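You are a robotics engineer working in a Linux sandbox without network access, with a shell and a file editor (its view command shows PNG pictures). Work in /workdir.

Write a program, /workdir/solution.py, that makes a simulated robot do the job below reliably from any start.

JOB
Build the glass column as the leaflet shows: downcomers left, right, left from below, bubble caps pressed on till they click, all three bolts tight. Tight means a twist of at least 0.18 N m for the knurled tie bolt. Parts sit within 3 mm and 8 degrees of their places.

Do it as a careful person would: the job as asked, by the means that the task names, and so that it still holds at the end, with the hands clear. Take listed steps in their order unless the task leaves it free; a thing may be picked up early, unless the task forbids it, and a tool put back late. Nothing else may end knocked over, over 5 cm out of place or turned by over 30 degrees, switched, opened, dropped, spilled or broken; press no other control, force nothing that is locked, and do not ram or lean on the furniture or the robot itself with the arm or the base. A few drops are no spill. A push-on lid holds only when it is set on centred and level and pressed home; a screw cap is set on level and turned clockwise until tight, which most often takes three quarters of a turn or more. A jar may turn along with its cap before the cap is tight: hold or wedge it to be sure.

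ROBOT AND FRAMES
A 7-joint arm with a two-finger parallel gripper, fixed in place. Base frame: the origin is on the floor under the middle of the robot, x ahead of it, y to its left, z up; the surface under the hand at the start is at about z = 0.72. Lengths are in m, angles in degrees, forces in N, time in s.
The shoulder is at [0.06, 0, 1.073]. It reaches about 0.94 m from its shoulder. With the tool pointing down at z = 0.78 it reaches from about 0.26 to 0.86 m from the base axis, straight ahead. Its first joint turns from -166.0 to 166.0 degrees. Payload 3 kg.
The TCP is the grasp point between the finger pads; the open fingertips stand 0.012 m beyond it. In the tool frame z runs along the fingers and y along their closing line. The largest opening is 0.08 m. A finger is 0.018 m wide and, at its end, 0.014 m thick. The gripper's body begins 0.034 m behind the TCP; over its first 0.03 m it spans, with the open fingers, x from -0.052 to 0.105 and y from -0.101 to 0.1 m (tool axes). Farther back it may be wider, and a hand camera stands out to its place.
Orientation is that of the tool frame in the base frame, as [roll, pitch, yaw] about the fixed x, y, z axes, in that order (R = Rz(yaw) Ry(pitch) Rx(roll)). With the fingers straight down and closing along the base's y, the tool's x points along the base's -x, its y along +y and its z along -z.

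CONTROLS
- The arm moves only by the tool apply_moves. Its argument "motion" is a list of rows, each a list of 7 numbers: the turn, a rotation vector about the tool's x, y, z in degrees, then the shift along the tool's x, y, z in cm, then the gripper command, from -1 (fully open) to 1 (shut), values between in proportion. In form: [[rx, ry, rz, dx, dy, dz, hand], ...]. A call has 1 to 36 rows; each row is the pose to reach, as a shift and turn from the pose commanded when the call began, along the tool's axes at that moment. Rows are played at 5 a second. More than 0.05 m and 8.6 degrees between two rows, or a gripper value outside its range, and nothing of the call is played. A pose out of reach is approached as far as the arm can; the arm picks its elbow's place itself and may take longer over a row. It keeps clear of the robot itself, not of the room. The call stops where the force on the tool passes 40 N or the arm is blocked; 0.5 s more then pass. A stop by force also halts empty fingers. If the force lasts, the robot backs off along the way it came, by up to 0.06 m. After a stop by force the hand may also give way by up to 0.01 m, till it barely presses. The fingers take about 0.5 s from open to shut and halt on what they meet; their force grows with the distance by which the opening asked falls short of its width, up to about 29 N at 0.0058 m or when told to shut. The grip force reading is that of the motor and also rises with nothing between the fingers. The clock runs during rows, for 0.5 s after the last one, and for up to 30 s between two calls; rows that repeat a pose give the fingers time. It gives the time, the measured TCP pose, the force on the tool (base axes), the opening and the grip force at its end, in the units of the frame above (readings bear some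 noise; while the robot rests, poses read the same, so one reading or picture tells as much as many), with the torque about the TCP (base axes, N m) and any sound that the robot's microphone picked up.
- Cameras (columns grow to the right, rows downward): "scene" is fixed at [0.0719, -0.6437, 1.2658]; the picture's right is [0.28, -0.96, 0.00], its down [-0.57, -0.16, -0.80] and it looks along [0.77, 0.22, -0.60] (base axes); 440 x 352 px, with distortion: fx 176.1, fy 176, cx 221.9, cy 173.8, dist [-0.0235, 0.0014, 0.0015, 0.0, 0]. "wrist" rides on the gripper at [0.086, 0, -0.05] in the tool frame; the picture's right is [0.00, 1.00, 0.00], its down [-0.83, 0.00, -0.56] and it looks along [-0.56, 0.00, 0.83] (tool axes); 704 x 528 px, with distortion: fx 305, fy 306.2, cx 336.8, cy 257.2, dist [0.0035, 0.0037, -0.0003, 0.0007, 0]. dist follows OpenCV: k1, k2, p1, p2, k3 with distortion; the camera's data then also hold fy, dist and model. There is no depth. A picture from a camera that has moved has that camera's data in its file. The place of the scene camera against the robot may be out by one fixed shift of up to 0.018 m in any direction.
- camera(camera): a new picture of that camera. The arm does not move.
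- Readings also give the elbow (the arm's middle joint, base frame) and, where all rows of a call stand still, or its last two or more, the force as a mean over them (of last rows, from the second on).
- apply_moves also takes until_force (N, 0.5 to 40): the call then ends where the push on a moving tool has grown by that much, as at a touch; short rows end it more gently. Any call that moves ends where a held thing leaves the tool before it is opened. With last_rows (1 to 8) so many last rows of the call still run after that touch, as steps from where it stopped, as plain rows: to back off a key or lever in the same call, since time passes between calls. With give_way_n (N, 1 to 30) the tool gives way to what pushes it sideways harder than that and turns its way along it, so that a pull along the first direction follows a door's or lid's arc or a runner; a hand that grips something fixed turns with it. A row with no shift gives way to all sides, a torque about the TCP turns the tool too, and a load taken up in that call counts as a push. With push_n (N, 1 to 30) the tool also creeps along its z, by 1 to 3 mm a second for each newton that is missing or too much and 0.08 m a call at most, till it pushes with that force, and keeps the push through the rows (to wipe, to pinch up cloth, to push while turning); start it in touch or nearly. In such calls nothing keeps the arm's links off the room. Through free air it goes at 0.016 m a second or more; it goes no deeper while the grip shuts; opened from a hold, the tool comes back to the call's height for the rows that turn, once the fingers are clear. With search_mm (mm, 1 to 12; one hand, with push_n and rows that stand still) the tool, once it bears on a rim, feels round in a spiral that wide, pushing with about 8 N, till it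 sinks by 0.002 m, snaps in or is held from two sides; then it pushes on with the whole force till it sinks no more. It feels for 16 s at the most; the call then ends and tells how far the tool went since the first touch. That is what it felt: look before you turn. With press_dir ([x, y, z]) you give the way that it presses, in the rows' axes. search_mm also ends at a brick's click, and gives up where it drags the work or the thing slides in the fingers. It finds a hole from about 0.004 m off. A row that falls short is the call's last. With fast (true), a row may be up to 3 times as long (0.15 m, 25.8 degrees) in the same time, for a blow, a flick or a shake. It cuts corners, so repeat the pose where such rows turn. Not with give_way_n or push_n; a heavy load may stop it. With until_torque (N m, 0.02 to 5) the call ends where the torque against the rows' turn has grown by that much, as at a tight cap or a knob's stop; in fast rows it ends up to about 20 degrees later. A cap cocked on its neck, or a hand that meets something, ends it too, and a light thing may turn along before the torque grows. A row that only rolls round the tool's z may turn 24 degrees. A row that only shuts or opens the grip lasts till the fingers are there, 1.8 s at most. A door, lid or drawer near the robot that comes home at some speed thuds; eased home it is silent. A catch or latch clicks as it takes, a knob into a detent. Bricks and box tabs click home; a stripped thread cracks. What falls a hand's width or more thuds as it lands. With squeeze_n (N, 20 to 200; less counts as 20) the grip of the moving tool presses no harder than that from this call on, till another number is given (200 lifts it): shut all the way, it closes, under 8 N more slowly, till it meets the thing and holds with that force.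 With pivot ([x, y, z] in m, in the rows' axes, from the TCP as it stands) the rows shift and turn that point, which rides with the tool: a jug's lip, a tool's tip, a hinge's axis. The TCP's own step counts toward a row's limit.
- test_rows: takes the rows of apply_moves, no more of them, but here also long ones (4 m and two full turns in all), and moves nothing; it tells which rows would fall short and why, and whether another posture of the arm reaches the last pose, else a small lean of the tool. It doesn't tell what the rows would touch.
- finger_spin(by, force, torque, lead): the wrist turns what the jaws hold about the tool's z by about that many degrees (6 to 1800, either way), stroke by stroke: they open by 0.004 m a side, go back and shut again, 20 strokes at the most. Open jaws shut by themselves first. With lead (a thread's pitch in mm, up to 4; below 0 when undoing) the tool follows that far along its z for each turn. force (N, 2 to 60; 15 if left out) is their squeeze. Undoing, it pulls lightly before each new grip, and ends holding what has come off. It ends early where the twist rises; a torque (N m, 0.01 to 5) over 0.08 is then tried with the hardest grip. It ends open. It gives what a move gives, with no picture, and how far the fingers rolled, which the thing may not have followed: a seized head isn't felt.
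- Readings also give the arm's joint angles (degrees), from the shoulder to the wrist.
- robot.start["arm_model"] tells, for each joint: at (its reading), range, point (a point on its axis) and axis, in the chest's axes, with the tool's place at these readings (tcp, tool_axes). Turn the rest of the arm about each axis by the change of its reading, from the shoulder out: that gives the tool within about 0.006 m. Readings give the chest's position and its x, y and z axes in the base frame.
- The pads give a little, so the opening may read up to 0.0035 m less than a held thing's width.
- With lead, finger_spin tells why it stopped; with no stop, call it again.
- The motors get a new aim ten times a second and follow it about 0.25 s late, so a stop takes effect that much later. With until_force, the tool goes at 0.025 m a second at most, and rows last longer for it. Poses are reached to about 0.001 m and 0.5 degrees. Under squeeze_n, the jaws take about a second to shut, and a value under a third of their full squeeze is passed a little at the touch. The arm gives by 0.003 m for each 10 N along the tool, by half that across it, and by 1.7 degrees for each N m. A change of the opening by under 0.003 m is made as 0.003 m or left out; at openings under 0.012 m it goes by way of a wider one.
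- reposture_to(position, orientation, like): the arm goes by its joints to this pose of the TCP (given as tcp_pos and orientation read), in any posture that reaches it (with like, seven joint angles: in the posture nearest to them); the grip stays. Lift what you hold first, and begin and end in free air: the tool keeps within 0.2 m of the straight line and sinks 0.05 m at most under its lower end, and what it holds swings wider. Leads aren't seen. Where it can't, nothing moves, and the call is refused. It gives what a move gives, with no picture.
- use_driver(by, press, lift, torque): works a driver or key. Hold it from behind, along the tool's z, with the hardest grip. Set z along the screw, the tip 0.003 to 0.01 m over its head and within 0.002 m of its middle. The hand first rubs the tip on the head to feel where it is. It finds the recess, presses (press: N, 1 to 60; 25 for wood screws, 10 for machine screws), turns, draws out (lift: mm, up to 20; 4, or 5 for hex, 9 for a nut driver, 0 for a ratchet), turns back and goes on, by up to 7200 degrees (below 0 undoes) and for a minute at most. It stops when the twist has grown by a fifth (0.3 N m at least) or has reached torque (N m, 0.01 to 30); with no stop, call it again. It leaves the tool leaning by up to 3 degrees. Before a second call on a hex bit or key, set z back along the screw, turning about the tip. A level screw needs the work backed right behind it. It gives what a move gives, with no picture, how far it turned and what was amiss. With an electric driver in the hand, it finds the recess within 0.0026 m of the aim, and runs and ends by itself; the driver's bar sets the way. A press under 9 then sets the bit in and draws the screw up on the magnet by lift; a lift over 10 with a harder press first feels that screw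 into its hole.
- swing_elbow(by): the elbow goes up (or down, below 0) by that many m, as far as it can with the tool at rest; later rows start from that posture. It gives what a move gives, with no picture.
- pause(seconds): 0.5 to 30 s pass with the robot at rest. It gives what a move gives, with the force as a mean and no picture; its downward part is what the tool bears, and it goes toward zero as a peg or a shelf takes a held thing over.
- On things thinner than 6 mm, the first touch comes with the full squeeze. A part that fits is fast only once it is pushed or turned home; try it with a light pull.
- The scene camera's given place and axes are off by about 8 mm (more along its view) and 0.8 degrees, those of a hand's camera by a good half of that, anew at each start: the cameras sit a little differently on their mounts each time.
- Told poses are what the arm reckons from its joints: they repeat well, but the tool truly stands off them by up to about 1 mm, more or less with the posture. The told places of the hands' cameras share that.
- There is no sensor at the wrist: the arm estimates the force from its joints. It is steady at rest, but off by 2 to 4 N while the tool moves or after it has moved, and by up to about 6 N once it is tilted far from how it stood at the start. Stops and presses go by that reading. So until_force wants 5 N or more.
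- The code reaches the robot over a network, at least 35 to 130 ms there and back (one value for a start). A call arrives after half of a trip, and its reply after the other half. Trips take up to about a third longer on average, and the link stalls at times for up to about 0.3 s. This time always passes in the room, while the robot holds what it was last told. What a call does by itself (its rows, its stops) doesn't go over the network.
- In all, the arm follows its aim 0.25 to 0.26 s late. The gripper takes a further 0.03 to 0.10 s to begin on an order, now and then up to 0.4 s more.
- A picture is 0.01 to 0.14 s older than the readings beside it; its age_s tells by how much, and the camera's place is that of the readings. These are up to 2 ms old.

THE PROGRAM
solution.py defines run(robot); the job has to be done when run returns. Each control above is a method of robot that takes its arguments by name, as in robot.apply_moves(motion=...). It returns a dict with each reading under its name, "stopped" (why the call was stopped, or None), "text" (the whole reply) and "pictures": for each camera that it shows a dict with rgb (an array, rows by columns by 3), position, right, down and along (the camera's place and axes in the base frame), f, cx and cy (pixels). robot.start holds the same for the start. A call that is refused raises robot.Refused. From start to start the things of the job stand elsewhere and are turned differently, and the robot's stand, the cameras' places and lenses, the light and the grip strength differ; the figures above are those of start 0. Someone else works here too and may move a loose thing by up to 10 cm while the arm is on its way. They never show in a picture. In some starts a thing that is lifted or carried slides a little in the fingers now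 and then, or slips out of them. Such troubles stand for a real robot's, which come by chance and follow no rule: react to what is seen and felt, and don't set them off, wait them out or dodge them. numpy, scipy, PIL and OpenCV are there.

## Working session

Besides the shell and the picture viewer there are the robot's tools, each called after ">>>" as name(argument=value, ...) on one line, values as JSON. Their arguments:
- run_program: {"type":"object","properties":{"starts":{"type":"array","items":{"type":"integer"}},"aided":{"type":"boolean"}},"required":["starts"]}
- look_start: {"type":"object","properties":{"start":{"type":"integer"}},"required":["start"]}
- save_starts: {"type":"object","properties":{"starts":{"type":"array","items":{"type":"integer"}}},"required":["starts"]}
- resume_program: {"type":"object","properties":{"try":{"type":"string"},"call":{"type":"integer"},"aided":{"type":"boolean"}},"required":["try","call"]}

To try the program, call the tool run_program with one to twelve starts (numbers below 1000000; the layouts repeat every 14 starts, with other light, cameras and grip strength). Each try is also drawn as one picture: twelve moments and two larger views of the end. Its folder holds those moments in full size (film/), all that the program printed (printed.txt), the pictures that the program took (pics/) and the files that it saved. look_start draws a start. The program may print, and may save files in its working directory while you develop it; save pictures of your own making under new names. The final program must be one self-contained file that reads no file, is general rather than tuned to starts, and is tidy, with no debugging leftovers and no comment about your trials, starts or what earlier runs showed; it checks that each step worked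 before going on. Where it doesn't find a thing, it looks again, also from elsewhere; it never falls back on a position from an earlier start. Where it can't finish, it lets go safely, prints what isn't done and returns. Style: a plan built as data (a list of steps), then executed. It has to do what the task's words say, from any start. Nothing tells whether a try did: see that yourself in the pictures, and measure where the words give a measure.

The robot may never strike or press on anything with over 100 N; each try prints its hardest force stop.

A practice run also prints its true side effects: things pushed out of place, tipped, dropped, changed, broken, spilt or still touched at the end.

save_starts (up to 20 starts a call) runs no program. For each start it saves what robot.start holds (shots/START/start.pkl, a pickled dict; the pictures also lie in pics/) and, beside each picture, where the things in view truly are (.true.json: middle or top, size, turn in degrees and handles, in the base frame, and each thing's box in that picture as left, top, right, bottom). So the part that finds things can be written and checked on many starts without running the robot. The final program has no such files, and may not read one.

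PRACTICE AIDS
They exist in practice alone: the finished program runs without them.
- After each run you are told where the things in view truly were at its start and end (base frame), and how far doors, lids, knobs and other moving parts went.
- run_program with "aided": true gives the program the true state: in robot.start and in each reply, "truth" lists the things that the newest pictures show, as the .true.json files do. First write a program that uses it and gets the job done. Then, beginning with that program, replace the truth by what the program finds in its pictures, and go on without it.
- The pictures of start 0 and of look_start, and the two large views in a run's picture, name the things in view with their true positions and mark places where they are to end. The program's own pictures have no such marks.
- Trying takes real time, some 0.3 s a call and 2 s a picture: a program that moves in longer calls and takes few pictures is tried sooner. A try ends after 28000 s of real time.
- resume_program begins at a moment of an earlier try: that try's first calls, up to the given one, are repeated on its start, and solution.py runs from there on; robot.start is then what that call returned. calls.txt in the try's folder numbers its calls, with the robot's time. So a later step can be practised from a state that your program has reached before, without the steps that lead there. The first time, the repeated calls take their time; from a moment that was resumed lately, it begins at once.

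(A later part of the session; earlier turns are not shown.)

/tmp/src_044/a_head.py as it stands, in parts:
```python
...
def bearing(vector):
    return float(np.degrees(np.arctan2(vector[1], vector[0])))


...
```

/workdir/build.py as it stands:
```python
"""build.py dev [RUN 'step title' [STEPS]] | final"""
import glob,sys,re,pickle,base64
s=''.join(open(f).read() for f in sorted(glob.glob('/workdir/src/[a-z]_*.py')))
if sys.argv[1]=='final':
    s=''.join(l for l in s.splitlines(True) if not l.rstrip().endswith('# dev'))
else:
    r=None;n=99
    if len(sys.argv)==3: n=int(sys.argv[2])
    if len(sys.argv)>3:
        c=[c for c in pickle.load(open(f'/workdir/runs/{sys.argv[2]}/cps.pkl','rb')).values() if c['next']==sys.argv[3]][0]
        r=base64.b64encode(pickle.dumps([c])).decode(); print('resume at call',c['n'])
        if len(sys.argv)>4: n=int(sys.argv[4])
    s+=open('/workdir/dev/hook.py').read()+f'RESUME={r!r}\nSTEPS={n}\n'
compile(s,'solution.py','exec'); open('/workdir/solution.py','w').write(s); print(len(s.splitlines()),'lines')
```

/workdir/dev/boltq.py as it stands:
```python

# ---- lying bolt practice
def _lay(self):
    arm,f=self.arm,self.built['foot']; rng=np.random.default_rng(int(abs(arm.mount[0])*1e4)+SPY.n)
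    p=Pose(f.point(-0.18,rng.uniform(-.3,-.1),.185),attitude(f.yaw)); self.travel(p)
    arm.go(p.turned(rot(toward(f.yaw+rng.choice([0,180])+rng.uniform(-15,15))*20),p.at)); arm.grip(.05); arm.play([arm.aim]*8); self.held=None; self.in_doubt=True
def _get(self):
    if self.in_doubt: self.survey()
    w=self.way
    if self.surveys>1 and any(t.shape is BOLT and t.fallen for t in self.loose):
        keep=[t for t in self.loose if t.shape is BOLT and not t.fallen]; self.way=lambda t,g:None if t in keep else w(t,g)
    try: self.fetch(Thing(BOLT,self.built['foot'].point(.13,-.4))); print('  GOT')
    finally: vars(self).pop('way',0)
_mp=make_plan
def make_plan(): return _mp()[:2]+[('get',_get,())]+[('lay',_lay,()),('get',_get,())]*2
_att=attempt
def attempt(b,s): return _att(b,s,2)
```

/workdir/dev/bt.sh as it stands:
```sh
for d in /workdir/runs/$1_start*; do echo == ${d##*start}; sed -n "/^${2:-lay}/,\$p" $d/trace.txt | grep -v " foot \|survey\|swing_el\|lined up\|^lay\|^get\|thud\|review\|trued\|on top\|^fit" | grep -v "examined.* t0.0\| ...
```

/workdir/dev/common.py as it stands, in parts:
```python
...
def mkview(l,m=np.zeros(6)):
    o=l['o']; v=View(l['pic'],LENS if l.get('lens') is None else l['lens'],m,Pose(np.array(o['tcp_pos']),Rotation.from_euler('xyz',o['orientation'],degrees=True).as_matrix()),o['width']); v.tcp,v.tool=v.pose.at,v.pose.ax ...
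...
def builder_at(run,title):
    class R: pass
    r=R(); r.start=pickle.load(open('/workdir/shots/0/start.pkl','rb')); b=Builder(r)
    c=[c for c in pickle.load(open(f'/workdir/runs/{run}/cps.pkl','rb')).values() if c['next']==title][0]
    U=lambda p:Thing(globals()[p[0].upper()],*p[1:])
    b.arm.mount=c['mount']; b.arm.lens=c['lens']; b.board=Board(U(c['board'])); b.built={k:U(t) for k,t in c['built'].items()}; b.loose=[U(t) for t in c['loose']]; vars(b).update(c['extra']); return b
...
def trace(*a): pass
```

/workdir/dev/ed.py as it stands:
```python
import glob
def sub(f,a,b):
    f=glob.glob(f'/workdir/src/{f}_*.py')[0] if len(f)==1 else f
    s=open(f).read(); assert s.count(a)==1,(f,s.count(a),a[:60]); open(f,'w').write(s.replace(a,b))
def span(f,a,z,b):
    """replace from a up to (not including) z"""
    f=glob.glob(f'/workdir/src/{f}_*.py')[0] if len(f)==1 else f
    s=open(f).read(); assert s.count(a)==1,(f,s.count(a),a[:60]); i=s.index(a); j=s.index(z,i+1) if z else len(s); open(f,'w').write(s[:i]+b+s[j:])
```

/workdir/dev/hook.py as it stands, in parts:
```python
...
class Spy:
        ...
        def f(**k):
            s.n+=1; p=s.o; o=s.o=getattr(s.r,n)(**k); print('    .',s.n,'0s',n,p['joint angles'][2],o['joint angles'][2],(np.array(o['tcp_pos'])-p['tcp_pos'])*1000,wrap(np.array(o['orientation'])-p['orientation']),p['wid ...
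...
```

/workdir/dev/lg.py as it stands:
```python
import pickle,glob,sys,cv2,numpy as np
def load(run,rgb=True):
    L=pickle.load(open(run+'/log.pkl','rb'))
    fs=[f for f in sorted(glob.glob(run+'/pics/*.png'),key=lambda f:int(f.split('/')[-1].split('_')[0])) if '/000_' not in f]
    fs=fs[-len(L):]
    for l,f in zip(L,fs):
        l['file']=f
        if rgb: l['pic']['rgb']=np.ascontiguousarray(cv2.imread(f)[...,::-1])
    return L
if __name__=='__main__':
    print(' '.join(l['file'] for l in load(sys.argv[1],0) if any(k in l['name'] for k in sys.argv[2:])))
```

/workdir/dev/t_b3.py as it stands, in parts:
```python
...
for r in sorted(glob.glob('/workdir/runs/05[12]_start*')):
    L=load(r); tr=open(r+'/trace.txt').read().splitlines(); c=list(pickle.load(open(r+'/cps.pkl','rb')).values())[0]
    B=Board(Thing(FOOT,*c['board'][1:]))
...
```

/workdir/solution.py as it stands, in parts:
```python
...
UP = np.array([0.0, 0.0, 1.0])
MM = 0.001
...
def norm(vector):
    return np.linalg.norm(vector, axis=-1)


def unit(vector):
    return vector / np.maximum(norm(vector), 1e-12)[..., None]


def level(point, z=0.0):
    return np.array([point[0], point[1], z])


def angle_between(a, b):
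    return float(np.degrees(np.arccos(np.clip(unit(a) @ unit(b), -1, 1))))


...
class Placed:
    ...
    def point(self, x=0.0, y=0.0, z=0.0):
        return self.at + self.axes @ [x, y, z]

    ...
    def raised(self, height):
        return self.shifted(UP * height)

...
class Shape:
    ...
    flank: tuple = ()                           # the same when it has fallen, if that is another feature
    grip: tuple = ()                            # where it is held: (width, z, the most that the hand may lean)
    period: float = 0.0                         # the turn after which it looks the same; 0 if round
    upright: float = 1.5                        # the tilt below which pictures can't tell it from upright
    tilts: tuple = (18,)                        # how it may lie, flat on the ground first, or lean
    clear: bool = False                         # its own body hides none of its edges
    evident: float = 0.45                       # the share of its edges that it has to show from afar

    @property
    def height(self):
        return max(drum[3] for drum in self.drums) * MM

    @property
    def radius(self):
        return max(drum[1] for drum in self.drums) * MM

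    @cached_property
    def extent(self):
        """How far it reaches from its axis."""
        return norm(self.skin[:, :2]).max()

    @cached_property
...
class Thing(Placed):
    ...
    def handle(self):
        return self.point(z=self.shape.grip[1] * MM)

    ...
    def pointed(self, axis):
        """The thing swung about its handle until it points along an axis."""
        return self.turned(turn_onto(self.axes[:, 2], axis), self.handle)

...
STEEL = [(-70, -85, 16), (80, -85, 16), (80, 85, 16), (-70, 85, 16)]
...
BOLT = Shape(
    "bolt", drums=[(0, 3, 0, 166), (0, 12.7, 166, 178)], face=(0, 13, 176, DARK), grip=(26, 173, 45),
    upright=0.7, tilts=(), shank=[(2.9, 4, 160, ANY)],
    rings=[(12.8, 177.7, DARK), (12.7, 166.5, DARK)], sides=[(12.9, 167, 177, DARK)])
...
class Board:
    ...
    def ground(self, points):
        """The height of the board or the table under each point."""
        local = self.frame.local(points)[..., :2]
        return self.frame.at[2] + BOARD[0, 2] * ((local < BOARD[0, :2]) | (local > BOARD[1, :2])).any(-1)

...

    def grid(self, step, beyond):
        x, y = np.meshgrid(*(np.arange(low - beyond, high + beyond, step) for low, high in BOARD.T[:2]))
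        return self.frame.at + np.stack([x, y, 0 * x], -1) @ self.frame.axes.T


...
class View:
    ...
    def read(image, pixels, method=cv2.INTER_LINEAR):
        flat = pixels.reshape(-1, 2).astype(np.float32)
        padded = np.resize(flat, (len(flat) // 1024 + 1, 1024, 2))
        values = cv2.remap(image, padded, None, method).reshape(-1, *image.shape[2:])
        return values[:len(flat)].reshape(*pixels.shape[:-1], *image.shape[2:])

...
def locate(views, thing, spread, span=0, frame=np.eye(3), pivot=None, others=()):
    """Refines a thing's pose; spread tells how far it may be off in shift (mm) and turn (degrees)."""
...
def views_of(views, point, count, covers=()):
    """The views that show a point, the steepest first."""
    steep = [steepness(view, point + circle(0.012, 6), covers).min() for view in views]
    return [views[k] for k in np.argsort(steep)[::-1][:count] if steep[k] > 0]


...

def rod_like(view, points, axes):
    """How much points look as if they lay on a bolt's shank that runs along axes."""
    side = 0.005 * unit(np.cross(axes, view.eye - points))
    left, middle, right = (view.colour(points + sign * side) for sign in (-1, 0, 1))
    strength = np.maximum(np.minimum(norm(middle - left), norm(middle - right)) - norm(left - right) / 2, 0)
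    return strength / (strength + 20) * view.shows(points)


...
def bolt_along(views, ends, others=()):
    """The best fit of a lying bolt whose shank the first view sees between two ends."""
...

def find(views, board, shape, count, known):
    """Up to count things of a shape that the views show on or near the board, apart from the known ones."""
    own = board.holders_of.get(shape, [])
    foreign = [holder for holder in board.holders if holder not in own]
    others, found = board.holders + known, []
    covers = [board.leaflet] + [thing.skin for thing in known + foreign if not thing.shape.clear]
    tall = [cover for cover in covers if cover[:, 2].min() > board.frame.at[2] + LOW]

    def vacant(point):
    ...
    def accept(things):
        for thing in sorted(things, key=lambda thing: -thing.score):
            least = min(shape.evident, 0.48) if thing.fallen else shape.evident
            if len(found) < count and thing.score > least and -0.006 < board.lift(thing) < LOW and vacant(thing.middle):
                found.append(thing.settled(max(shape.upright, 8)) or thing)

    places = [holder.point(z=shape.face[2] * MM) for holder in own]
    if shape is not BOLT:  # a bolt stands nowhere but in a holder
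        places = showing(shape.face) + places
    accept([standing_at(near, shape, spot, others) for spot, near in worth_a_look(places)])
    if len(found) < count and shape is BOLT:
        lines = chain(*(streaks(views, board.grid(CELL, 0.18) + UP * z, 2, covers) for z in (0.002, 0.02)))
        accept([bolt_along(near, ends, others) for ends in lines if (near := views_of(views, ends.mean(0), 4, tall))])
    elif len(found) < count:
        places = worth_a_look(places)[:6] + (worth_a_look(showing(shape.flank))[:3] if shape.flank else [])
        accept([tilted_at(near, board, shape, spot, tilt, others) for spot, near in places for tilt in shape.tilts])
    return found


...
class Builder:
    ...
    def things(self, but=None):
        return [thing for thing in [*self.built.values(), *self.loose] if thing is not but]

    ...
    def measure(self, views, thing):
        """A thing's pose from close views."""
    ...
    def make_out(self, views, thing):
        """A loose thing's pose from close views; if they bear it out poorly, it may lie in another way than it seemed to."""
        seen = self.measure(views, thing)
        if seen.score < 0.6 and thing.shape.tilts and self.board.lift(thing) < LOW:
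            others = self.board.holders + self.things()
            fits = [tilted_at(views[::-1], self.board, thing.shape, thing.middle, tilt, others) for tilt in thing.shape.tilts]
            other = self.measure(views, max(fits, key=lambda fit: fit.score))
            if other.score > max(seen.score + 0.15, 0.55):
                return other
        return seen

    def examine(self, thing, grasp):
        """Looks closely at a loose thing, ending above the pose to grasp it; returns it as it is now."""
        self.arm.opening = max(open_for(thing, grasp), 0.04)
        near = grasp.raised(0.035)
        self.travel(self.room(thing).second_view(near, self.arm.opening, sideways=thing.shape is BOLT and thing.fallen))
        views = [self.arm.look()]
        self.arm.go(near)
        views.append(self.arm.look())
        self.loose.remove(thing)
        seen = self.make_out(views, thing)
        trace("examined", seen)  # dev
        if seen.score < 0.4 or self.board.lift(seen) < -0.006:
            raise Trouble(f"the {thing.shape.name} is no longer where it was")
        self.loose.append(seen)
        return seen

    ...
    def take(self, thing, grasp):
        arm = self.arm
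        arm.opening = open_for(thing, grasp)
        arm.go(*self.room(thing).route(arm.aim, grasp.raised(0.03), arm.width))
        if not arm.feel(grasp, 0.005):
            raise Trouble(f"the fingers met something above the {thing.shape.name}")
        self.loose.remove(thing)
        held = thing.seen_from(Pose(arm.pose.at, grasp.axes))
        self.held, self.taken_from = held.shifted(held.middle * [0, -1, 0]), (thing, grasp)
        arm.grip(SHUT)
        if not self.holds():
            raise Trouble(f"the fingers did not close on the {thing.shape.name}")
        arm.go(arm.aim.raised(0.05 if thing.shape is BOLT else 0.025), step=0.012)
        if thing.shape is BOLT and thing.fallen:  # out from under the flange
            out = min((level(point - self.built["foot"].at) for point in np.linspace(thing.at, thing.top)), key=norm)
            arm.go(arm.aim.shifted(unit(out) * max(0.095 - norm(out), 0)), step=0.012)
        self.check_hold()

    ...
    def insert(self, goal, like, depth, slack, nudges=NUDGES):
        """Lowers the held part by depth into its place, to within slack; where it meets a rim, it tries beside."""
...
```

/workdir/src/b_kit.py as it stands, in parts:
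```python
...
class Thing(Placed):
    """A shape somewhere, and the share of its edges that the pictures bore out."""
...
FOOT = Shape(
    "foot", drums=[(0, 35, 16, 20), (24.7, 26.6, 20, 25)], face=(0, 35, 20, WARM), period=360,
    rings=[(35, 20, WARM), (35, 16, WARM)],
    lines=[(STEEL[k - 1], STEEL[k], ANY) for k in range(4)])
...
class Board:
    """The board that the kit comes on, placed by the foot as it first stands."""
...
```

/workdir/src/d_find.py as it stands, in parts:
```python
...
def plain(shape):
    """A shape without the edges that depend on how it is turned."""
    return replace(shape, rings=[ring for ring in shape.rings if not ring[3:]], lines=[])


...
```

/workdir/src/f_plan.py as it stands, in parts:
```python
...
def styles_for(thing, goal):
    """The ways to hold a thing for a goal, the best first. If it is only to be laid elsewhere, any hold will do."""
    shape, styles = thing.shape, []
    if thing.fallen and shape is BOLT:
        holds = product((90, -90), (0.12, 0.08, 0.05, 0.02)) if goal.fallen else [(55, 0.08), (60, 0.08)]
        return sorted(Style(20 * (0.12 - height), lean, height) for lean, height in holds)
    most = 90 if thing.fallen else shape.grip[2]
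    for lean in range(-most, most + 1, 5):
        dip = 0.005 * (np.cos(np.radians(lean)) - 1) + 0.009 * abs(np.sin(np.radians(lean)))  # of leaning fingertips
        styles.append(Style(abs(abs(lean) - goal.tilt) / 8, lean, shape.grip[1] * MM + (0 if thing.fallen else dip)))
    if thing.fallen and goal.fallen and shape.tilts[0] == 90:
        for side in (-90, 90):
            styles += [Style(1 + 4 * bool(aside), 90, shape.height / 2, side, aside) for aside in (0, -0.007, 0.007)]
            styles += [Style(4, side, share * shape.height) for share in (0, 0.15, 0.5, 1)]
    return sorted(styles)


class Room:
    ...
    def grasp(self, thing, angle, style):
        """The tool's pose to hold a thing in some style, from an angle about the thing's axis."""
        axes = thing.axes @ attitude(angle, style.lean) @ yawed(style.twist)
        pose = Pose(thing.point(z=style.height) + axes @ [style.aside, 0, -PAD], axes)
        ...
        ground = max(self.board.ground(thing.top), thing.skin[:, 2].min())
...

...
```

View /tmp/o.png

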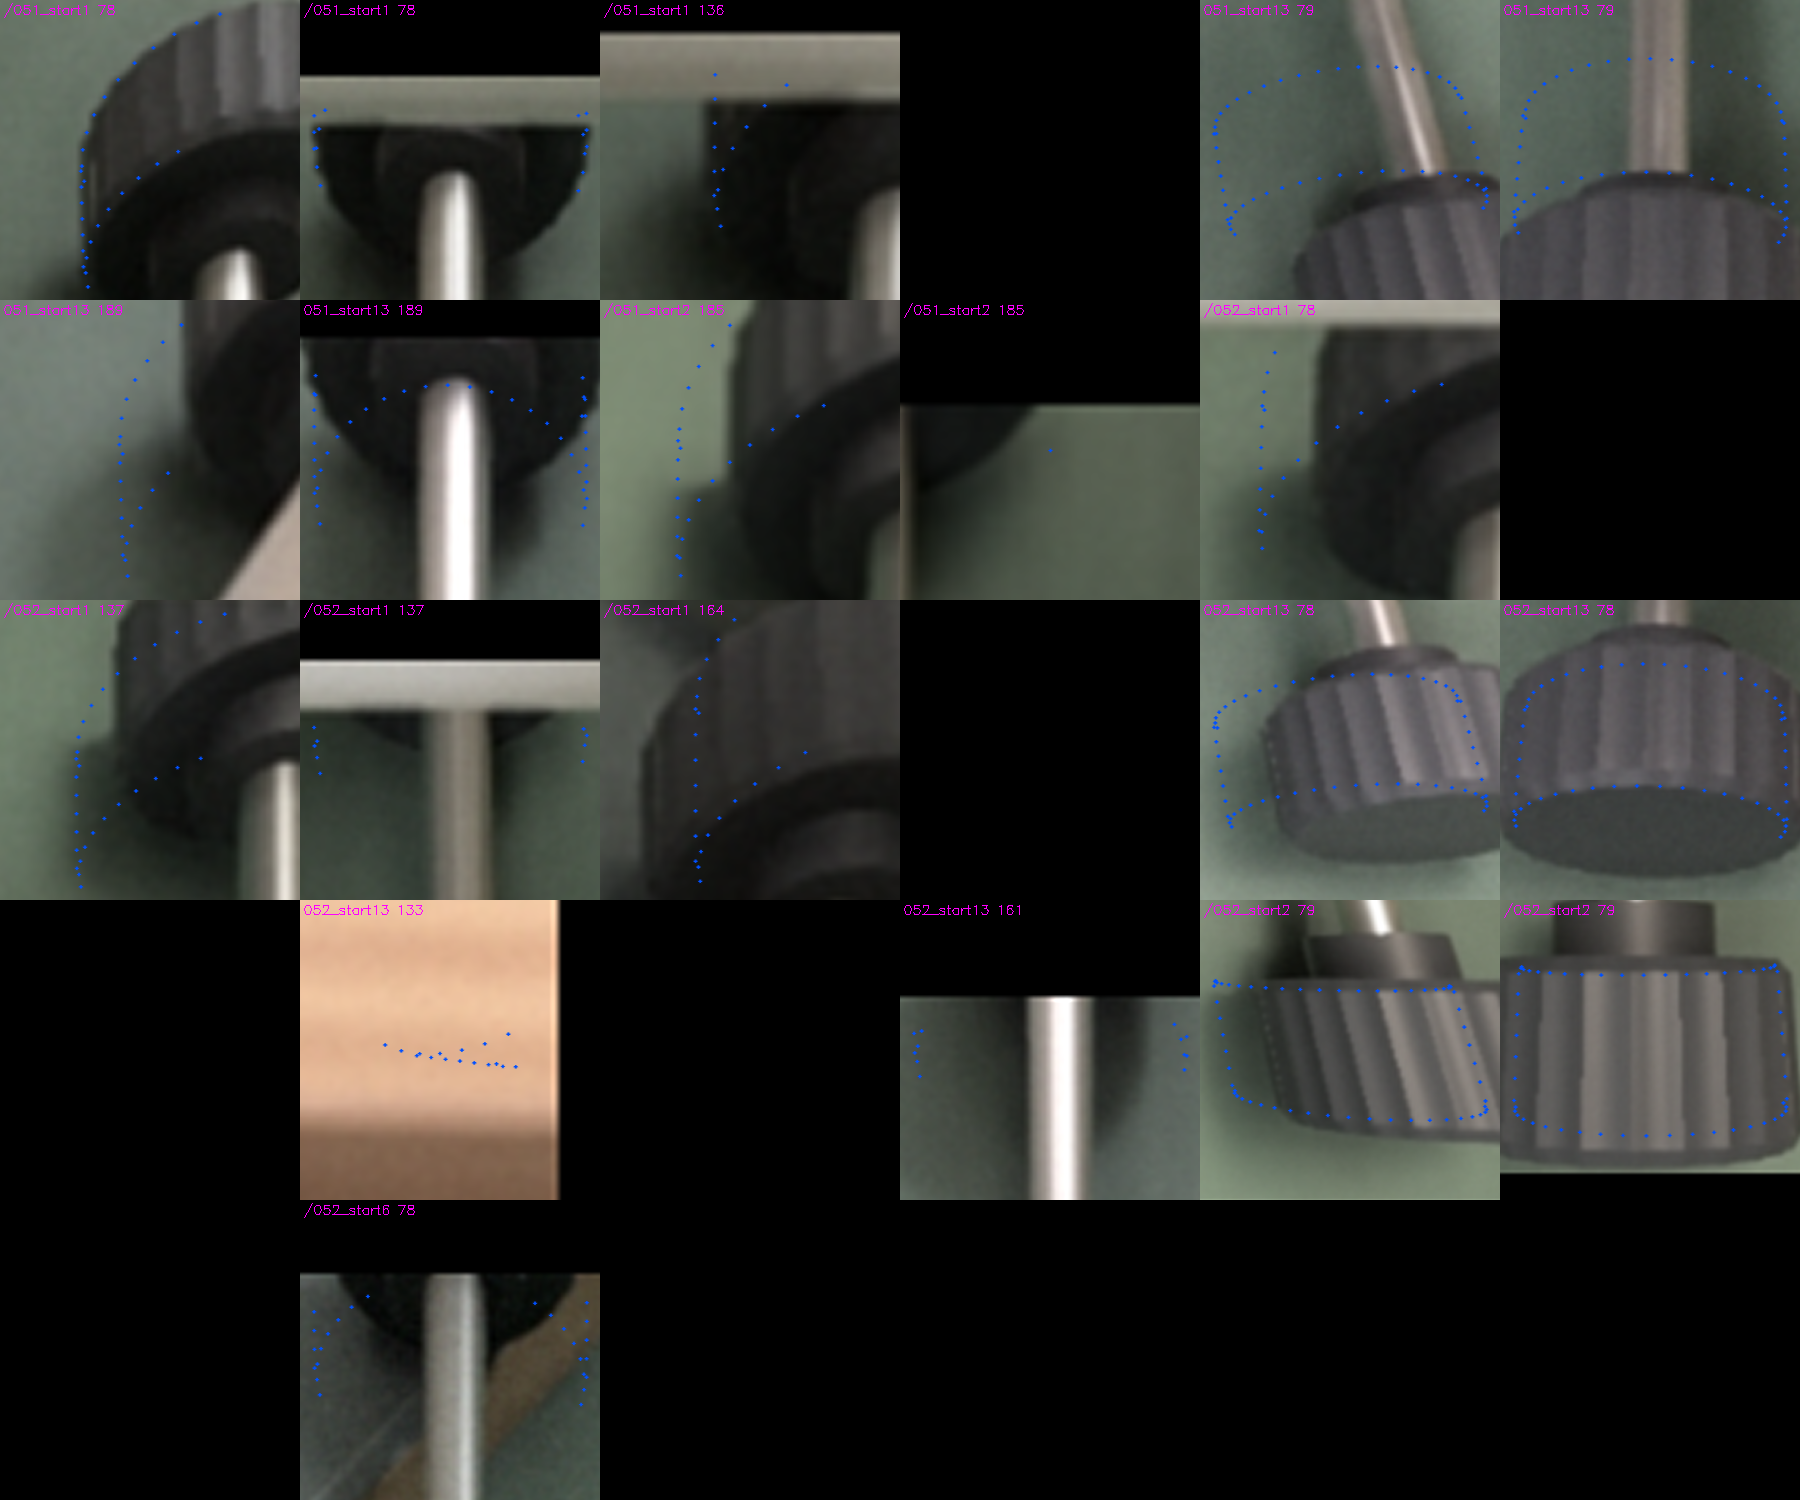

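```bash
cd /workdir/dev; cat > /tmp/e4.py <<'EOF'
import sys; sys.path.insert(0,'/workdir/dev')
from ed import sub,span
old=open('/workdir/runs/051_start1/solution.py').read()
span('d','def rod_like(','def find(views',old[old.index('def rod_like('):old.index('def find(views')])
sub('d','''        accept([bolt_along(near, ends, others) for ends in lines if (near := views_of(views, ends.mean(0), 4, tall))])''','''        accept([board.rested(bolt_along(near, ends, others))
                for ends in lines if (near := views_of(views, ends.mean(0), 4, tall))])''')
sub('b','''    def grid(self, step, beyond):''','''    def rested(self, bolt):
        """A lying bolt swung about its knob until its shank rests on the ground or the foot, if it nearly does."""
        shank = np.linspace(bolt.at, bolt.point(z=0.13), 40)
        local = self.frame.local(shank)[:, :2] / MM
        floor = self.ground(shank) + STEEL[0][2] * MM * ((local > STEEL[0][:2]) & (local < STEEL[2][:2])).all(1)
        axis = unit(level(bolt.axes[:, 2])) + UP * min((bolt.handle[2] - floor - 0.003) / norm(shank - bolt.handle))
        return bolt.pointed(axis) if angle_between(axis, bolt.axes[:, 2]) < 5 else bolt

    def grid(self, step, beyond):''')
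sub('b','''    @property
    def yaw(self):''','''    @property
    def lying_bolt(self):
        return self.shape is BOLT and self.fallen

    @property
    def yaw(self):''')
sub('f','if thing.fallen and shape is BOLT:','if thing.lying_bolt:')
sub('g','''        seen = self.measure(views, thing)
        if seen.score < 0.6''','''        if thing.lying_bolt:  # its knob tells where it is, but not how it points
            return self.board.rested(locate(views, thing, [3, 3, 2, 0, 0, 0], 6, others=self.board.holders + self.things()))
        seen = self.measure(views, thing)
        if seen.score < 0.6''')
sub('g','near = grasp.raised(0.035)','near = grasp.raised(0.11 if thing.lying_bolt else 0.035)')
sub('g','sideways=thing.shape is BOLT and thing.fallen','sideways=thing.lying_bolt')
sub('g','if thing.shape is BOLT and thing.fallen:  # out','if thing.lying_bolt:  # out')
EOF
python /tmp/e4.py; cd ..; python build.py dev; sed -i 's/f.point(-0.18,rng.uniform(-.3,-.1),.185)/f.point(-0.175,rng.uniform(-.2,-.05),.185)/' dev/boltq.py; cat dev/boltq.py >> solution.py; sed -n 96,152p src/f_plan.py
```

```text
1610 lines
        raise Trouble("there is no clear way for the hand")

    def grasp(self, thing, angle, style):
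        """The tool's pose to hold a thing in some style, from an angle about the thing's axis."""
        axes = thing.axes @ attitude(angle, style.lean) @ yawed(style.twist)
        pose = Pose(thing.point(z=style.height) + axes @ [style.aside, 0, -PAD], axes)
        tips = pose.at + corners(finger_boxes(open_for(thing, pose))).reshape(-1, 3) @ axes.T
        ground = max(self.board.ground(thing.top), thing.skin[:, 2].min())
        return pose.raised(np.clip(ground + 0.0015 - tips[:, 2].min(), 0, 0.003 if thing.shape is BOLT else 0.006))

    def cost(self, pose, opening):
        """How awkward a pose is; infinite where the hand can't be."""
        if not self.arm.reaches(pose) or pose.axes[2, 2] > -0.45:
            return np.inf
        gaps = self.gaps(pose, opening, below=0.001)
        if gaps.min() < 0.001:
            return np.inf
        strain = (60 * max(self.arm.stretch(pose) - 0.97, 0) + 20 * max(pose.axes[2, 2] + 0.7, 0)
                  + 10 * abs(pose.axes[2, 1]) + abs(self.arm.roll(pose)) / 2000)
        return np.log1p(np.exp(2 - gaps / 0.003).sum()) + (0.002 / gaps.min()) ** 2 + strain

    def transfer(self, thing, goal):
        """The tool's best poses to take a thing and to put it at a goal, or None."""
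        if thing.flipped.tilt < 40:
            return self.transfer(thing.flipped, goal.flipped) if goal.fallen else None
        shape, least, best = thing.shape, np.inf, None
        first = bearing(-UP @ thing.axes) if thing.tilt > 10 else 0
        period = 1 if thing.fallen or goal.fallen else shape.period or 1
        if goal.fallen:
            goal = goal.spun(bearing(-UP @ goal.axes) - first)
        for step, style in product((15, 5), styles_for(thing, goal)):
            if style.penalty > least or (step == 5 and (least < 7 or thing.fallen)):
                continue
            angles = np.arange(0, 360, step)
            takes, puts = ([self.grasp(place, first + angle, style) for angle in angles] for place in (thing, goal))
            costs = [np.array([self.cost(pose, open_for(thing, takes[0])) for pose in poses]) for poses in (takes, puts)]
            rolls = [np.array([self.arm.roll(pose) for pose in poses]) for poses in (takes, puts)]
            swing = abs(rolls[0] - self.arm.roll(self.arm.aim))[:, None] + 1.5 * abs(rolls[0][:, None] - rolls[1])
            total = costs[0][:, None] + costs[1] + swing / 2000 + style.penalty
            total[(angles[:, None] - angles) % period != 0] = np.inf
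            take, put = np.unravel_index(total.argmin(), total.shape)
            if total[take, put] < least:
                least, best = total[take, put], (takes[take], puts[put])
        self.least = least  # dev
        return best

    def second_view(self, first, opening, sideways=False):
        """A pose near the first from which the camera sees the same place from another direction."""
        ahead, aside = -unit(level(first.axes[:, 0])), unit(level(first.axes[:, 1]))
        for shift in (0.07 * ahead, 0.06 * aside, -0.06 * aside, 0.035 * ahead, -0.05 * ahead)[sideways:]:
            pose = first.shifted(shift + 0.02 * UP)
            if self.arm.reaches(pose) and self.clear(self.arm.between(first, pose, 0.012), opening, margin=0.004):
                return pose
        return first.raised(0.1)

    def free_places(self, thing):
        """A thing as it would lie in the open within easy reach, pointing one way or another; the roomiest places first.
Traceback (most recent call last):
  File "/tmp/e4.py", line 5, in <module>
    sub('d','''        accept([bolt_along(near, ends, others) for ends in lines if (near := views_of(views, ends.mean(0), 4, tall))])''','''        accept([board.rested(bolt_along(near, ends, others))
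    ~~~^^^^^^^^^^^^^^^^^^^^^^^^^^^^^^^^^^^^^^^^^^^^^^^^^^^^^^^^^^^^^^^^^^^^^^^^^^^^^^^^^^^^^^^^^^^^^^^^^^^^^^^^^^^^^^^^^^^^^^^^^^^^^^^^^^^^^^^^^^^^^^^^^^^^^^^^^^^^^^^^^^^^^^^^^^^^^^^^^^^^^^^^^^^^^^^^^
                    for ends in lines if (near := views_of(views, ends.mean(0), 4, tall))])''')
                    ^^^^^^^^^^^^^^^^^^^^^^^^^^^^^^^^^^^^^^^^^^^^^^^^^^^^^^^^^^^^^^^^^^^^^^^^^^^
  File "/workdir/dev/ed.py", line 4, in sub
    s=open(f).read(); assert s.count(a)==1,(f,s.count(a),a[:60]); open(f,'w').write(s.replace(a,b))
                             ^^^^^^^^^^^^^
AssertionError: ('/workdir/src/d_find.py', 0, '        accept([bolt_along(near, ends, others) for ends in l')
```

>>> run_program(starts=[1,2,13], aided=true)

```text
start 1: the program ran to its end; ended at 115 s after 73 calls; force stops 0; side effects: none; picture: runs/053_start1/film.png
truly, at the start (base frame, m): sight glass middle [0.769, 0.495, 0.749], turned 77.0 degrees; bubble plate middle [0.77, 0.28, 0.75], turned 90.0 degrees; brass downcomer middle [0.595, -0.04, 0.75], turned -90.0 degrees; sight glass middle [0.765, 0.38, 0.749], turned -90.0 degrees; bubble plate middle [0.68, 0.28, 0.75], turned -90.0 degrees; brass downcomer middle [0.595, -0.095, 0.75], turned -90.0 degrees; sight glass middle [0.654, 0.527, 0.749], turned 134.0 degrees; bubble plate middle [0.59, 0.28, 0.75], turned 90.0 degrees; brass downcomer middle [0.595, -0.15, 0.75], turned -90.0 degrees; sight glass middle [0.64, 0.424, 0.749], turned -154.0 degrees; three-lobed head flange middle [0.648, -0.235, 0.757], turned -90.0 degrees; dial thermometer middle [0.812, 0.043, 0.751], turned -88.0 degrees; bubble cap middle [0.749, -0.011, 0.741], turned -17.0 degrees; bubble cap middle [0.64, -0.094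, 0.741], turned -168.0 degrees; bubble cap middle [0.738, -0.177, 0.741], turned -37.0 degrees; knurled tie bolt middle [0.77, -0.05, 0.821], turned -90.0 degrees
truly, at the end (base frame, m): sight glass middle [0.769, 0.495, 0.749], turned 77.0 degrees; bubble plate middle [0.77, 0.28, 0.75], turned 90.0 degrees; brass downcomer middle [0.595, -0.04, 0.75], turned -90.0 degrees; sight glass middle [0.765, 0.38, 0.749], turned -90.0 degrees; bubble plate middle [0.68, 0.28, 0.75], turned -90.0 degrees; brass downcomer middle [0.595, -0.095, 0.75], turned -90.0 degrees; sight glass middle [0.654, 0.527, 0.749], turned 134.0 degrees; bubble plate middle [0.59, 0.28, 0.75], turned 90.0 degrees; brass downcomer middle [0.595, -0.15, 0.75], turned -90.0 degrees; sight glass middle [0.64, 0.424, 0.749], turned -154.0 degrees; three-lobed head flange middle [0.648, -0.235, 0.757], turned -90.0 degrees; dial thermometer middle [0.812, 0.043, 0.751], turned -88.0 degrees; bubble cap middle [0.749, -0.011, 0.741], turned -17.0 degrees; bubble cap middle [0.64, -0.094, 0.741], turned -168.0 degrees; bubble cap middle [0.738, -0.177, 0.741], turned -37.0 degrees; knurled tie bolt middle [0.77, -0.05, 0.821], turned -90.0 degrees
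 File "solution.py", line 1603, in run |   try: _run(robot) |        ~~~~^^^^^^^ | File "solution.py", line 1540, in run |   while plan and attempt(builder, plan[0]): |                  ~~~~~~~^^^^^^^^^^^^^^^^^^ | File "solution.py", line 1627, in attempt |   def attempt(b,s): return _att(b,s,2) |                            ~~~~^^^^^^^ | File "solution.py", line 1528, in attempt |   method(builder, *arguments) |   ~~~~~~^^^^^^^^^^^^^^^^^^^^^ | File "solution.py", line 1618, in _get |   if self.in_doubt: self.survey() |                     ~~~~~~~~~~~^^ | File "solution.py", line 1129, in survey |   if self.take_stock(views): |      ~~~~~~~~~~~~~~~^^^^^^^ | File "solution.py", line 1115, in take_stock |   self.loose += find(views, self.board, shape, self.missing(shape), built + self.loose) |                 ~~~~^^^^^^^^^^^^^^^^^^^^^^^^^^^^^^^^^^^^^^^^^^^^^^^^^^^^^^^^^^^^^^^^^^^ | File "solution.py", line 690, in find |   accept([bolt_along(near, board, ends, others) for ends in lines if (near := views_of(views, ends |           ~~~~~~~~~~^^^^^^^^^^^^^^^^^^^^^^^^^^^ |TypeError: bolt_along() takes from 2 to

start 2: the program ran to its end; ended at 114 s after 74 calls; force stops 0; side effects: none; picture: runs/053_start2/film.png
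truly, at the start (base frame, m): sight glass middle [0.904, -0.207, 0.749], turned -37.0 degrees; bubble plate middle [0.742, -0.346, 0.75], turned 45.0 degrees; brass downcomer middle [0.392, -0.449, 0.75], turned -135.0 degrees; sight glass middle [0.825, -0.284, 0.749], turned -114.0 degrees; bubble plate middle [0.679, -0.283, 0.75], turned -135.0 degrees; brass downcomer middle [0.354, -0.488, 0.75], turned -135.0 degrees; sight glass middle [0.785, -0.092, 0.749], turned -75.0 degrees; bubble plate middle [0.615, -0.219, 0.75], turned 45.0 degrees; brass downcomer middle [0.315, -0.527, 0.75], turned -135.0 degrees; sight glass middle [0.739, -0.202, 0.749], turned -135.0 degrees; three-lobed head flange middle [0.292, -0.624, 0.757], turned -135.0 degrees; dial thermometer middle [0.676, -0.158, 0.751], turned -51.0 degrees; bubble cap middle [0.435, -0.491, 0.741], turned -135.0 degrees; bubble cap middle [0.396, -0.53, 0.741], turned -135.0 degrees; bubble cap middle [0.357, -0.569, 0.741], turned -135.0 degrees; knurled tie bolt middle [0.509, -0.58, 0.821], turned -135.0 degrees
truly, at the end (base frame, m): bubble plate middle [0.742, -0.346, 0.75], turned 45.0 degrees; brass downcomer middle [0.392, -0.449, 0.75], turned -135.0 degrees; sight glass middle [0.825, -0.284, 0.749], turned -114.0 degrees; bubble plate middle [0.679, -0.283, 0.75], turned -135.0 degrees; brass downcomer middle [0.354, -0.488, 0.75], turned -135.0 degrees; sight glass middle [0.785, -0.092, 0.749], turned -75.0 degrees; bubble plate middle [0.615, -0.219, 0.75], turned 45.0 degrees; brass downcomer middle [0.315, -0.527, 0.75], turned -135.0 degrees; sight glass middle [0.739, -0.202, 0.749], turned -135.0 degrees; three-lobed head flange middle [0.292, -0.624, 0.757], turned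 -135.0 degrees; dial thermometer middle [0.676, -0.158, 0.751], turned -51.0 degrees; bubble cap middle [0.435, -0.491, 0.741], turned -135.0 degrees; bubble cap middle [0.396, -0.53, 0.741], turned -135.0 degrees; bubble cap middle [0.357, -0.569, 0.741], turned -135.0 degrees; knurled tie bolt middle [0.509, -0.58, 0.821], turned -135.0 degrees; knurled tie bolt middle [0.449, -0.64, 0.821], turned -135.0 degrees
 File "solution.py", line 1603, in run |   try: _run(robot) |        ~~~~^^^^^^^ | File "solution.py", line 1540, in run |   while plan and attempt(builder, plan[0]): |                  ~~~~~~~^^^^^^^^^^^^^^^^^^ | File "solution.py", line 1627, in attempt |   def attempt(b,s): return _att(b,s,2) |                            ~~~~^^^^^^^ | File "solution.py", line 1528, in attempt |   method(builder, *arguments) |   ~~~~~~^^^^^^^^^^^^^^^^^^^^^ | File "solution.py", line 1618, in _get |   if self.in_doubt: self.survey() |                     ~~~~~~~~~~~^^ | File "solution.py", line 1129, in survey |   if self.take_stock(views): |      ~~~~~~~~~~~~~~~^^^^^^^ | File "solution.py", line 1115, in take_stock |   self.loose += find(views, self.board, shape, self.missing(shape), built + self.loose) |                 ~~~~^^^^^^^^^^^^^^^^^^^^^^^^^^^^^^^^^^^^^^^^^^^^^^^^^^^^^^^^^^^^^^^^^^^ | File "solution.py", line 690, in find |   accept([bolt_along(near, board, ends, others) for ends in lines if (near := views_of(views, ends |           ~~~~~~~~~~^^^^^^^^^^^^^^^^^^^^^^^^^^^ |TypeError: bolt_along() takes from 2 to

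start 13: the program ran to its end; ended at 113 s after 77 calls; force stops 0; side effects: none; picture: runs/053_start13/film.png
truly, at the start (base frame, m): sight glass middle [0.912, -0.17, 0.749], turned -135.0 degrees; bubble plate middle [0.778, -0.311, 0.75], turned 45.0 degrees; brass downcomer middle [0.428, -0.414, 0.75], turned -135.0 degrees; sight glass middle [0.845, -0.237, 0.749], turned -135.0 degrees; bubble plate middle [0.714, -0.247, 0.75], turned -135.0 degrees; brass downcomer middle [0.389, -0.453, 0.75], turned -135.0 degrees; sight glass middle [0.821, -0.052, 0.749], turned -100.0 degrees; bubble plate middle [0.651, -0.184, 0.75], turned 45.0 degrees; brass downcomer middle [0.35, -0.491, 0.75], turned -135.0 degrees; sight glass middle [0.758, -0.144, 0.749], turned 100.0 degrees; three-lobed head flange middle [0.327, -0.589, 0.757], turned -135.0 degrees; dial thermometer middle [0.6, -0.511, 0.751], turned 44.0 degrees; bubble cap middle [0.471, -0.44, 0.741], turned 33.0 degrees; bubble cap middle [0.431, -0.495, 0.741], turned -135.0 degrees; bubble cap middle [0.392, -0.534, 0.741], turned -135.0 degrees; knurled tie bolt middle [0.545, -0.544, 0.821], turned -135.0 degrees
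truly, at the end (base frame, m): sight glass middle [0.912, -0.17, 0.749], turned -135.0 degrees; bubble plate middle [0.778, -0.311, 0.75], turned 45.0 degrees; brass downcomer middle [0.428, -0.414, 0.75], turned -135.0 degrees; sight glass middle [0.845, -0.237, 0.749], turned -135.0 degrees; bubble plate middle [0.714, -0.247, 0.75], turned -135.0 degrees; brass downcomer middle [0.389, -0.453, 0.75], turned -135.0 degrees; sight glass middle [0.821, -0.052, 0.749], turned -100.0 degrees; bubble plate middle [0.651, -0.184, 0.75], turned 45.0 degrees; brass downcomer middle [0.35, -0.491, 0.75], turned -135.0 degrees; sight glass middle [0.758, -0.144, 0.749], turned 100.0 degrees; three-lobed head flange middle [0.327, -0.589, 0.757], turned -135.0 degrees; dial thermometer middle [0.6, -0.511, 0.751], turned 44.0 degrees; bubble cap middle [0.471, -0.44, 0.741], turned 33.0 degrees; bubble cap middle [0.431, -0.495, 0.741], turned -135.0 degrees; bubble cap middle [0.392, -0.534, 0.741], turned -135.0 degrees; knurled tie bolt middle [0.545, -0.544, 0.821], turned -135.0 degrees
 File "solution.py", line 1603, in run |   try: _run(robot) |        ~~~~^^^^^^^ | File "solution.py", line 1540, in run |   while plan and attempt(builder, plan[0]): |                  ~~~~~~~^^^^^^^^^^^^^^^^^^ | File "solution.py", line 1627, in attempt |   def attempt(b,s): return _att(b,s,2) |                            ~~~~^^^^^^^ | File "solution.py", line 1528, in attempt |   method(builder, *arguments) |   ~~~~~~^^^^^^^^^^^^^^^^^^^^^ | File "solution.py", line 1618, in _get |   if self.in_doubt: self.survey() |                     ~~~~~~~~~~~^^ | File "solution.py", line 1129, in survey |   if self.take_stock(views): |      ~~~~~~~~~~~~~~~^^^^^^^ | File "solution.py", line 1115, in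 take_stock |   self.loose += find(views, self.board, shape, self.missing(shape), built + self.loose) |                 ~~~~^^^^^^^^^^^^^^^^^^^^^^^^^^^^^^^^^^^^^^^^^^^^^^^^^^^^^^^^^^^^^^^^^^^ | File "solution.py", line 690, in find |   accept([bolt_along(near, board, ends, others) for ends in lines if (near := views_of(views, ends |           ~~~~~~~~~~^^^^^^^^^^^^^^^^^^^^^^^^^^^ |TypeError: bolt_along() takes from 2 to
```

```bash
cd /workdir; sh dev/bt.sh 053 lay 30
```

```text
== 1
Traceback (most recent call last):|  File "solution.py", line 1603, in run|    try: _run(robot)|         ~~~~^^^^^^^|  File "solution.py", line 1540, in run|    while plan and attempt(builder, plan[0]):|                   ~~~~~~~^^^^^^^^^^^^^^^^^^|  File "solution.py", line 1627, in attempt|    def attempt(b,s): return _att(b,s,2)|                             ~~~~^^^^^^^|  File "solution.py", line 1528, in attempt|    method(builder, *arguments)|    ~~~~~~^^^^^^^^^^^^^^^^^^^^^|  File "solution.py", line 1618, in _get|                      ~~~~~~~~~~~^^|    if self.take_stock(views):|       ~~~~~~~~~~~~~~~^^^^^^^|  File "solution.py", line 1115, in take_stock|    self.loose += find(views, self.board, shape, self.missing(shape), built + self.loose)|                  ~~~~^^^^^^^^^^^^^^^^^^^^^^^^^^^^^^^^^^^^^^^^^^^^^^^^^^^^^^^^^^^^^^^^^^^|  File "solution.py", line 690, in find|    accept([bolt_along(near, board, ends, others) for ends in lines if (near := views_of(views, ends.mean(0), |            ~~~~~~~~~~^^^^^^^^^^^^^^^^^^^^^^^^^^^|TypeError: bolt_along() takes from 2 to 3 positional arguments but 4 were given|
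== 13
Traceback (most recent call last):|  File "solution.py", line 1603, in run|    try: _run(robot)|         ~~~~^^^^^^^|  File "solution.py", line 1540, in run|    while plan and attempt(builder, plan[0]):|                   ~~~~~~~^^^^^^^^^^^^^^^^^^|  File "solution.py", line 1627, in attempt|    def attempt(b,s): return _att(b,s,2)|                             ~~~~^^^^^^^|  File "solution.py", line 1528, in attempt|    method(builder, *arguments)|    ~~~~~~^^^^^^^^^^^^^^^^^^^^^|  File "solution.py", line 1618, in _get|                      ~~~~~~~~~~~^^|    if self.take_stock(views):|       ~~~~~~~~~~~~~~~^^^^^^^|  File "solution.py", line 1115, in take_stock|    self.loose += find(views, self.board, shape, self.missing(shape), built + self.loose)|                  ~~~~^^^^^^^^^^^^^^^^^^^^^^^^^^^^^^^^^^^^^^^^^^^^^^^^^^^^^^^^^^^^^^^^^^^|  File "solution.py", line 690, in find|    accept([bolt_along(near, board, ends, others) for ends in lines if (near := views_of(views, ends.mean(0), |            ~~~~~~~~~~^^^^^^^^^^^^^^^^^^^^^^^^^^^|TypeError: bolt_along() takes from 2 to 3 positional arguments but 4 were given|
== 2
Traceback (most recent call last):|  File "solution.py", line 1603, in run|    try: _run(robot)|         ~~~~^^^^^^^|  File "solution.py", line 1540, in run|    while plan and attempt(builder, plan[0]):|                   ~~~~~~~^^^^^^^^^^^^^^^^^^|  File "solution.py", line 1627, in attempt|    def attempt(b,s): return _att(b,s,2)|                             ~~~~^^^^^^^|  File "solution.py", line 1528, in attempt|    method(builder, *arguments)|    ~~~~~~^^^^^^^^^^^^^^^^^^^^^|  File "solution.py", line 1618, in _get|                      ~~~~~~~~~~~^^|    if self.take_stock(views):|       ~~~~~~~~~~~~~~~^^^^^^^|  File "solution.py", line 1115, in take_stock|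    self.loose += find(views, self.board, shape, self.missing(shape), built + self.loose)|                  ~~~~^^^^^^^^^^^^^^^^^^^^^^^^^^^^^^^^^^^^^^^^^^^^^^^^^^^^^^^^^^^^^^^^^^^|  File "solution.py", line 690, in find|    accept([bolt_along(near, board, ends, others) for ends in lines if (near := views_of(views, ends.mean(0), |            ~~~~~~~~~~^^^^^^^^^^^^^^^^^^^^^^^^^^^|TypeError: bolt_along() takes from 2 to 3 positional arguments but 4 were given|
```

```bash
cd /workdir/dev; sed -i "s/^sub('d','''        accept(\[bolt_along(near, ends, others) for/sub('d','''        accept([bolt_along(near, board, ends, others) for/" /tmp/e4.py; python /tmp/e4.py && cat > t_b5.py <<'EOF'
from common import *
import re,common
for r in sorted(glob.glob('/workdir/runs/05[123]_start*')):
    L=load(r); tr=open(r+'/trace.txt').read(); c=list(pickle.load(open(r+'/cps.pkl','rb')).values())[1]
    U=lambda p:Thing(globals()[p[0].upper()],*p[1:])
    B=Board(U(c['board'])); known=[replace(B.frame,shape=plain(FOOT))]+[U(p) for p in c['loose']]
    ns=[int(n) for n in re.findall(r'\. (\d+) \d+s foot ',tr[tr.index('\nlay'):])][:3]
    for n in ns:
        k=[i for i,x in enumerate(L) if x['n']==n][0]; vs=[mkview(x,c['mount']) for x in L[k-9:k+1]]
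        D=[]; f0=common.bolt_along
        def f1(*a,**k): D.append(f0(*a,**k)); return D[-1]
        common.bolt_along=f1; F=find(vs,B,BOLT,1,known); common.bolt_along=f0
        print(r[-11:],n,[((f.handle*1000).round(1),round(f.tilt,1),round(bearing(f.axes[:,2]),1),int(f.score*100)) for f in F],[(int(d.score*100),round(d.tilt)) for d in D],flush=True)
EOF
timeout 300 python t_b5.py
```

```text
/051_start1 74 [(array([ 482.5, -273.3,  732.5]), 86.7, -88.7, 92)] [(92, 86), (92, 86), (51, 93), (41, 98)]
/051_start1 132 [(array([ 482.6, -273.3,  731.8]), 86.9, -87.1, 84)] [(80, 87), (17, 90), (83, 89), (84, 89)]
051_start13 75 [(array([ 218.4, -459.6,  736. ]), 86.2, -125.4, 72)] [(72, 85), (36, 103), (32, 91), (42, 106)]
051_start13 102 [(array([ 218.5, -459.8,  735.5]), 86.4, -125.7, 71)] [(71, 87), (71, 87), (41, 107), (15, 101)]
051_start13 124 [(array([ 218. , -460.1,  734.1]), 86.8, -124.9, 76)] [(76, 88), (76, 89), (54, 85), (42, 96)]
/051_start2 74 [(array([ 157.3, -852.2,  748.4]), 91.7, -47.9, 59)] [(18, 101), (0, 77), (46, 95), (59, 92)]
/051_start2 97 [] [(17, 86), (22, 90), (59, 82), (36, 87)]
/051_start2 119 [] [(18, 79), (18, 87), (36, 72), (67, 99)]
/052_start1 74 [(array([442.1, -47.5, 733.8]), 86.6, 98.9, 89)] [(89, 87), (88, 87), (32, 88), (38, 90)]
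/052_start1 133 [(array([489.6, -30.7, 733.8]), 86.7, 76.2, 86)] [(86, 87), (86, 87), (47, 85), (38, 103)]
/052_start1 316 [(array([608.7, -15.7, 745.5]), 86.7, 148.2, 75)] [(33, 98), (75, 86), (68, 90), (77, 80)]
052_start13 74 [(array([ 292.4, -401.7,  734.8]), 86.6, -119.1, 88)] [(88, 88), (37, 98), (40, 90), (41, 90)]
052_start13 129 [] [(57, 95), (31, 110), (27, 89), (29, 84)]
052_start13 157 [(array([ 200.8, -430.6,  734.8]), 86.6, -140.6, 82)] [(82, 88), (26, 102), (71, 100), (57, 90)]
/052_start2 75 [(array([ 198. , -490. ,  734.7]), 86.2, -122.6, 76)] [(76, 86), (74, 86), (54, 87), (38, 102)]
/052_start2 102 [(array([ 198.1, -490.3,  734.3]), 86.3, -121.9, 80)] [(80, 87), (27, 89), (30, 103), (42, 90)]
/052_start6 74 [(array([ 203.1, -540.7,  745.3]), 82.7, -93.7, 87)] [(87, 83), (87, 83), (64, 90), (38, 69)]
/052_start6 134 [] [(17, 91), (26, 113), (42, 98), (29, 88)]
/052_start6 159 [] [(27, 84), (30, 88), (20, 92), (32, 115)]
/053_start1 73 [(array([392.3, 157.3, 732.4]), 86.9, 104.8, 80)] [(49, 91), (80, 88), (37, 90), (39, 92)]
053_start13 77 [(array([ 288.2, -379.2,  734.2]), 86.7, -130.6, 89)] [(89, 88), (88, 88), (35, 108), (30, 109)]
/053_start2 74 [(array([ 451.7, -214.7,  733.1]), 86.6, 42.8, 78)] [(78, 89), (78, 88), (55, 92), (46, 91)]
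```

```bash
cd /workdir/dev; cat > /tmp/e5.py <<'EOF'
import sys; sys.path.insert(0,'/workdir/dev')
from ed import sub,span
span('b','    def rested(self, bolt):','    def grid(self','''    def rested(self, bolt):
        """A lying bolt with its knob and its shank resting on the ground or the foot, if they nearly do."""
        points = np.linspace(bolt.at, bolt.handle, 50)
        local = self.frame.local(points)[:, :2] / MM
        floor = self.ground(points) + STEEL[0][2] * MM * ((local > STEEL[0][:2]) & (local < STEEL[2][:2])).all(1)
        if abs(gap := bolt.handle[2] - BOLT.radius - floor[-1]) < 0.005:
            bolt = bolt.raised(-gap)
        slope = min((bolt.handle[2] - 0.003 - floor[:40]) / norm(points[:40] - points[-1]))
        axis = unit(level(bolt.axes[:, 2])) + UP * slope
        return bolt.pointed(axis) if angle_between(axis, bolt.axes[:, 2]) < 5 else bolt

''')
sub('d','''            least = min(shape.evident, 0.48) if thing.fallen else shape.evident''','''            least = 0.6 if thing.lying_bolt else min(shape.evident, 0.48) if thing.fallen else shape.evident''')
EOF
python /tmp/e5.py && timeout 200 python t_bolt.py 2>&1 | tail -10 && cd .. && python build.py dev && cat dev/boltq.py >> solution.py
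```

```text
125 [] [0.58, 0.57, 0.5, 0.34] 3.4s
135 [(array([ 469.6, -408.9,  754. ]), 84.6, 74.3, 0.62)] [0.62, 0.61, 0.59, 0.22] 2.6s
149 [] [0.54, 0.32, 0.52, 0.54] 3.7s
159 [] [0.26, 0.57, 0.31, 0.4] 3.5s
173 [] [0.23, 0.57, 0.22, 0.25] 2.9s
183 [] [0.24, 0.43, 0.46, 0.44] 3.3s
197 [] [0.45, 0.21, 0.49, 0.39] 3.2s
207 [] [0.35, 0.56, 0.41, 0.34] 3.4s
221 [] [0.57, 0.56, 0.34, 0.32] 3.0s
231 [(array([ 471.5, -411.2,  754. ]), 84.6, 74.9, 0.61)] [0.61, 0.28, 0.54, 0.54] 3.2s
1628 lines
```

```bash
cd /workdir/dev; python -c "
from ed import sub
sub('d','least = 0.6 if thing.lying_bolt else min','least = min')" && cd .. && python build.py dev && cat dev/boltq.py >> solution.py; python -m pyflakes solution.py 2>&1 | head -5
```

```text
1628 lines
python3.13: No module named pyflakes
```

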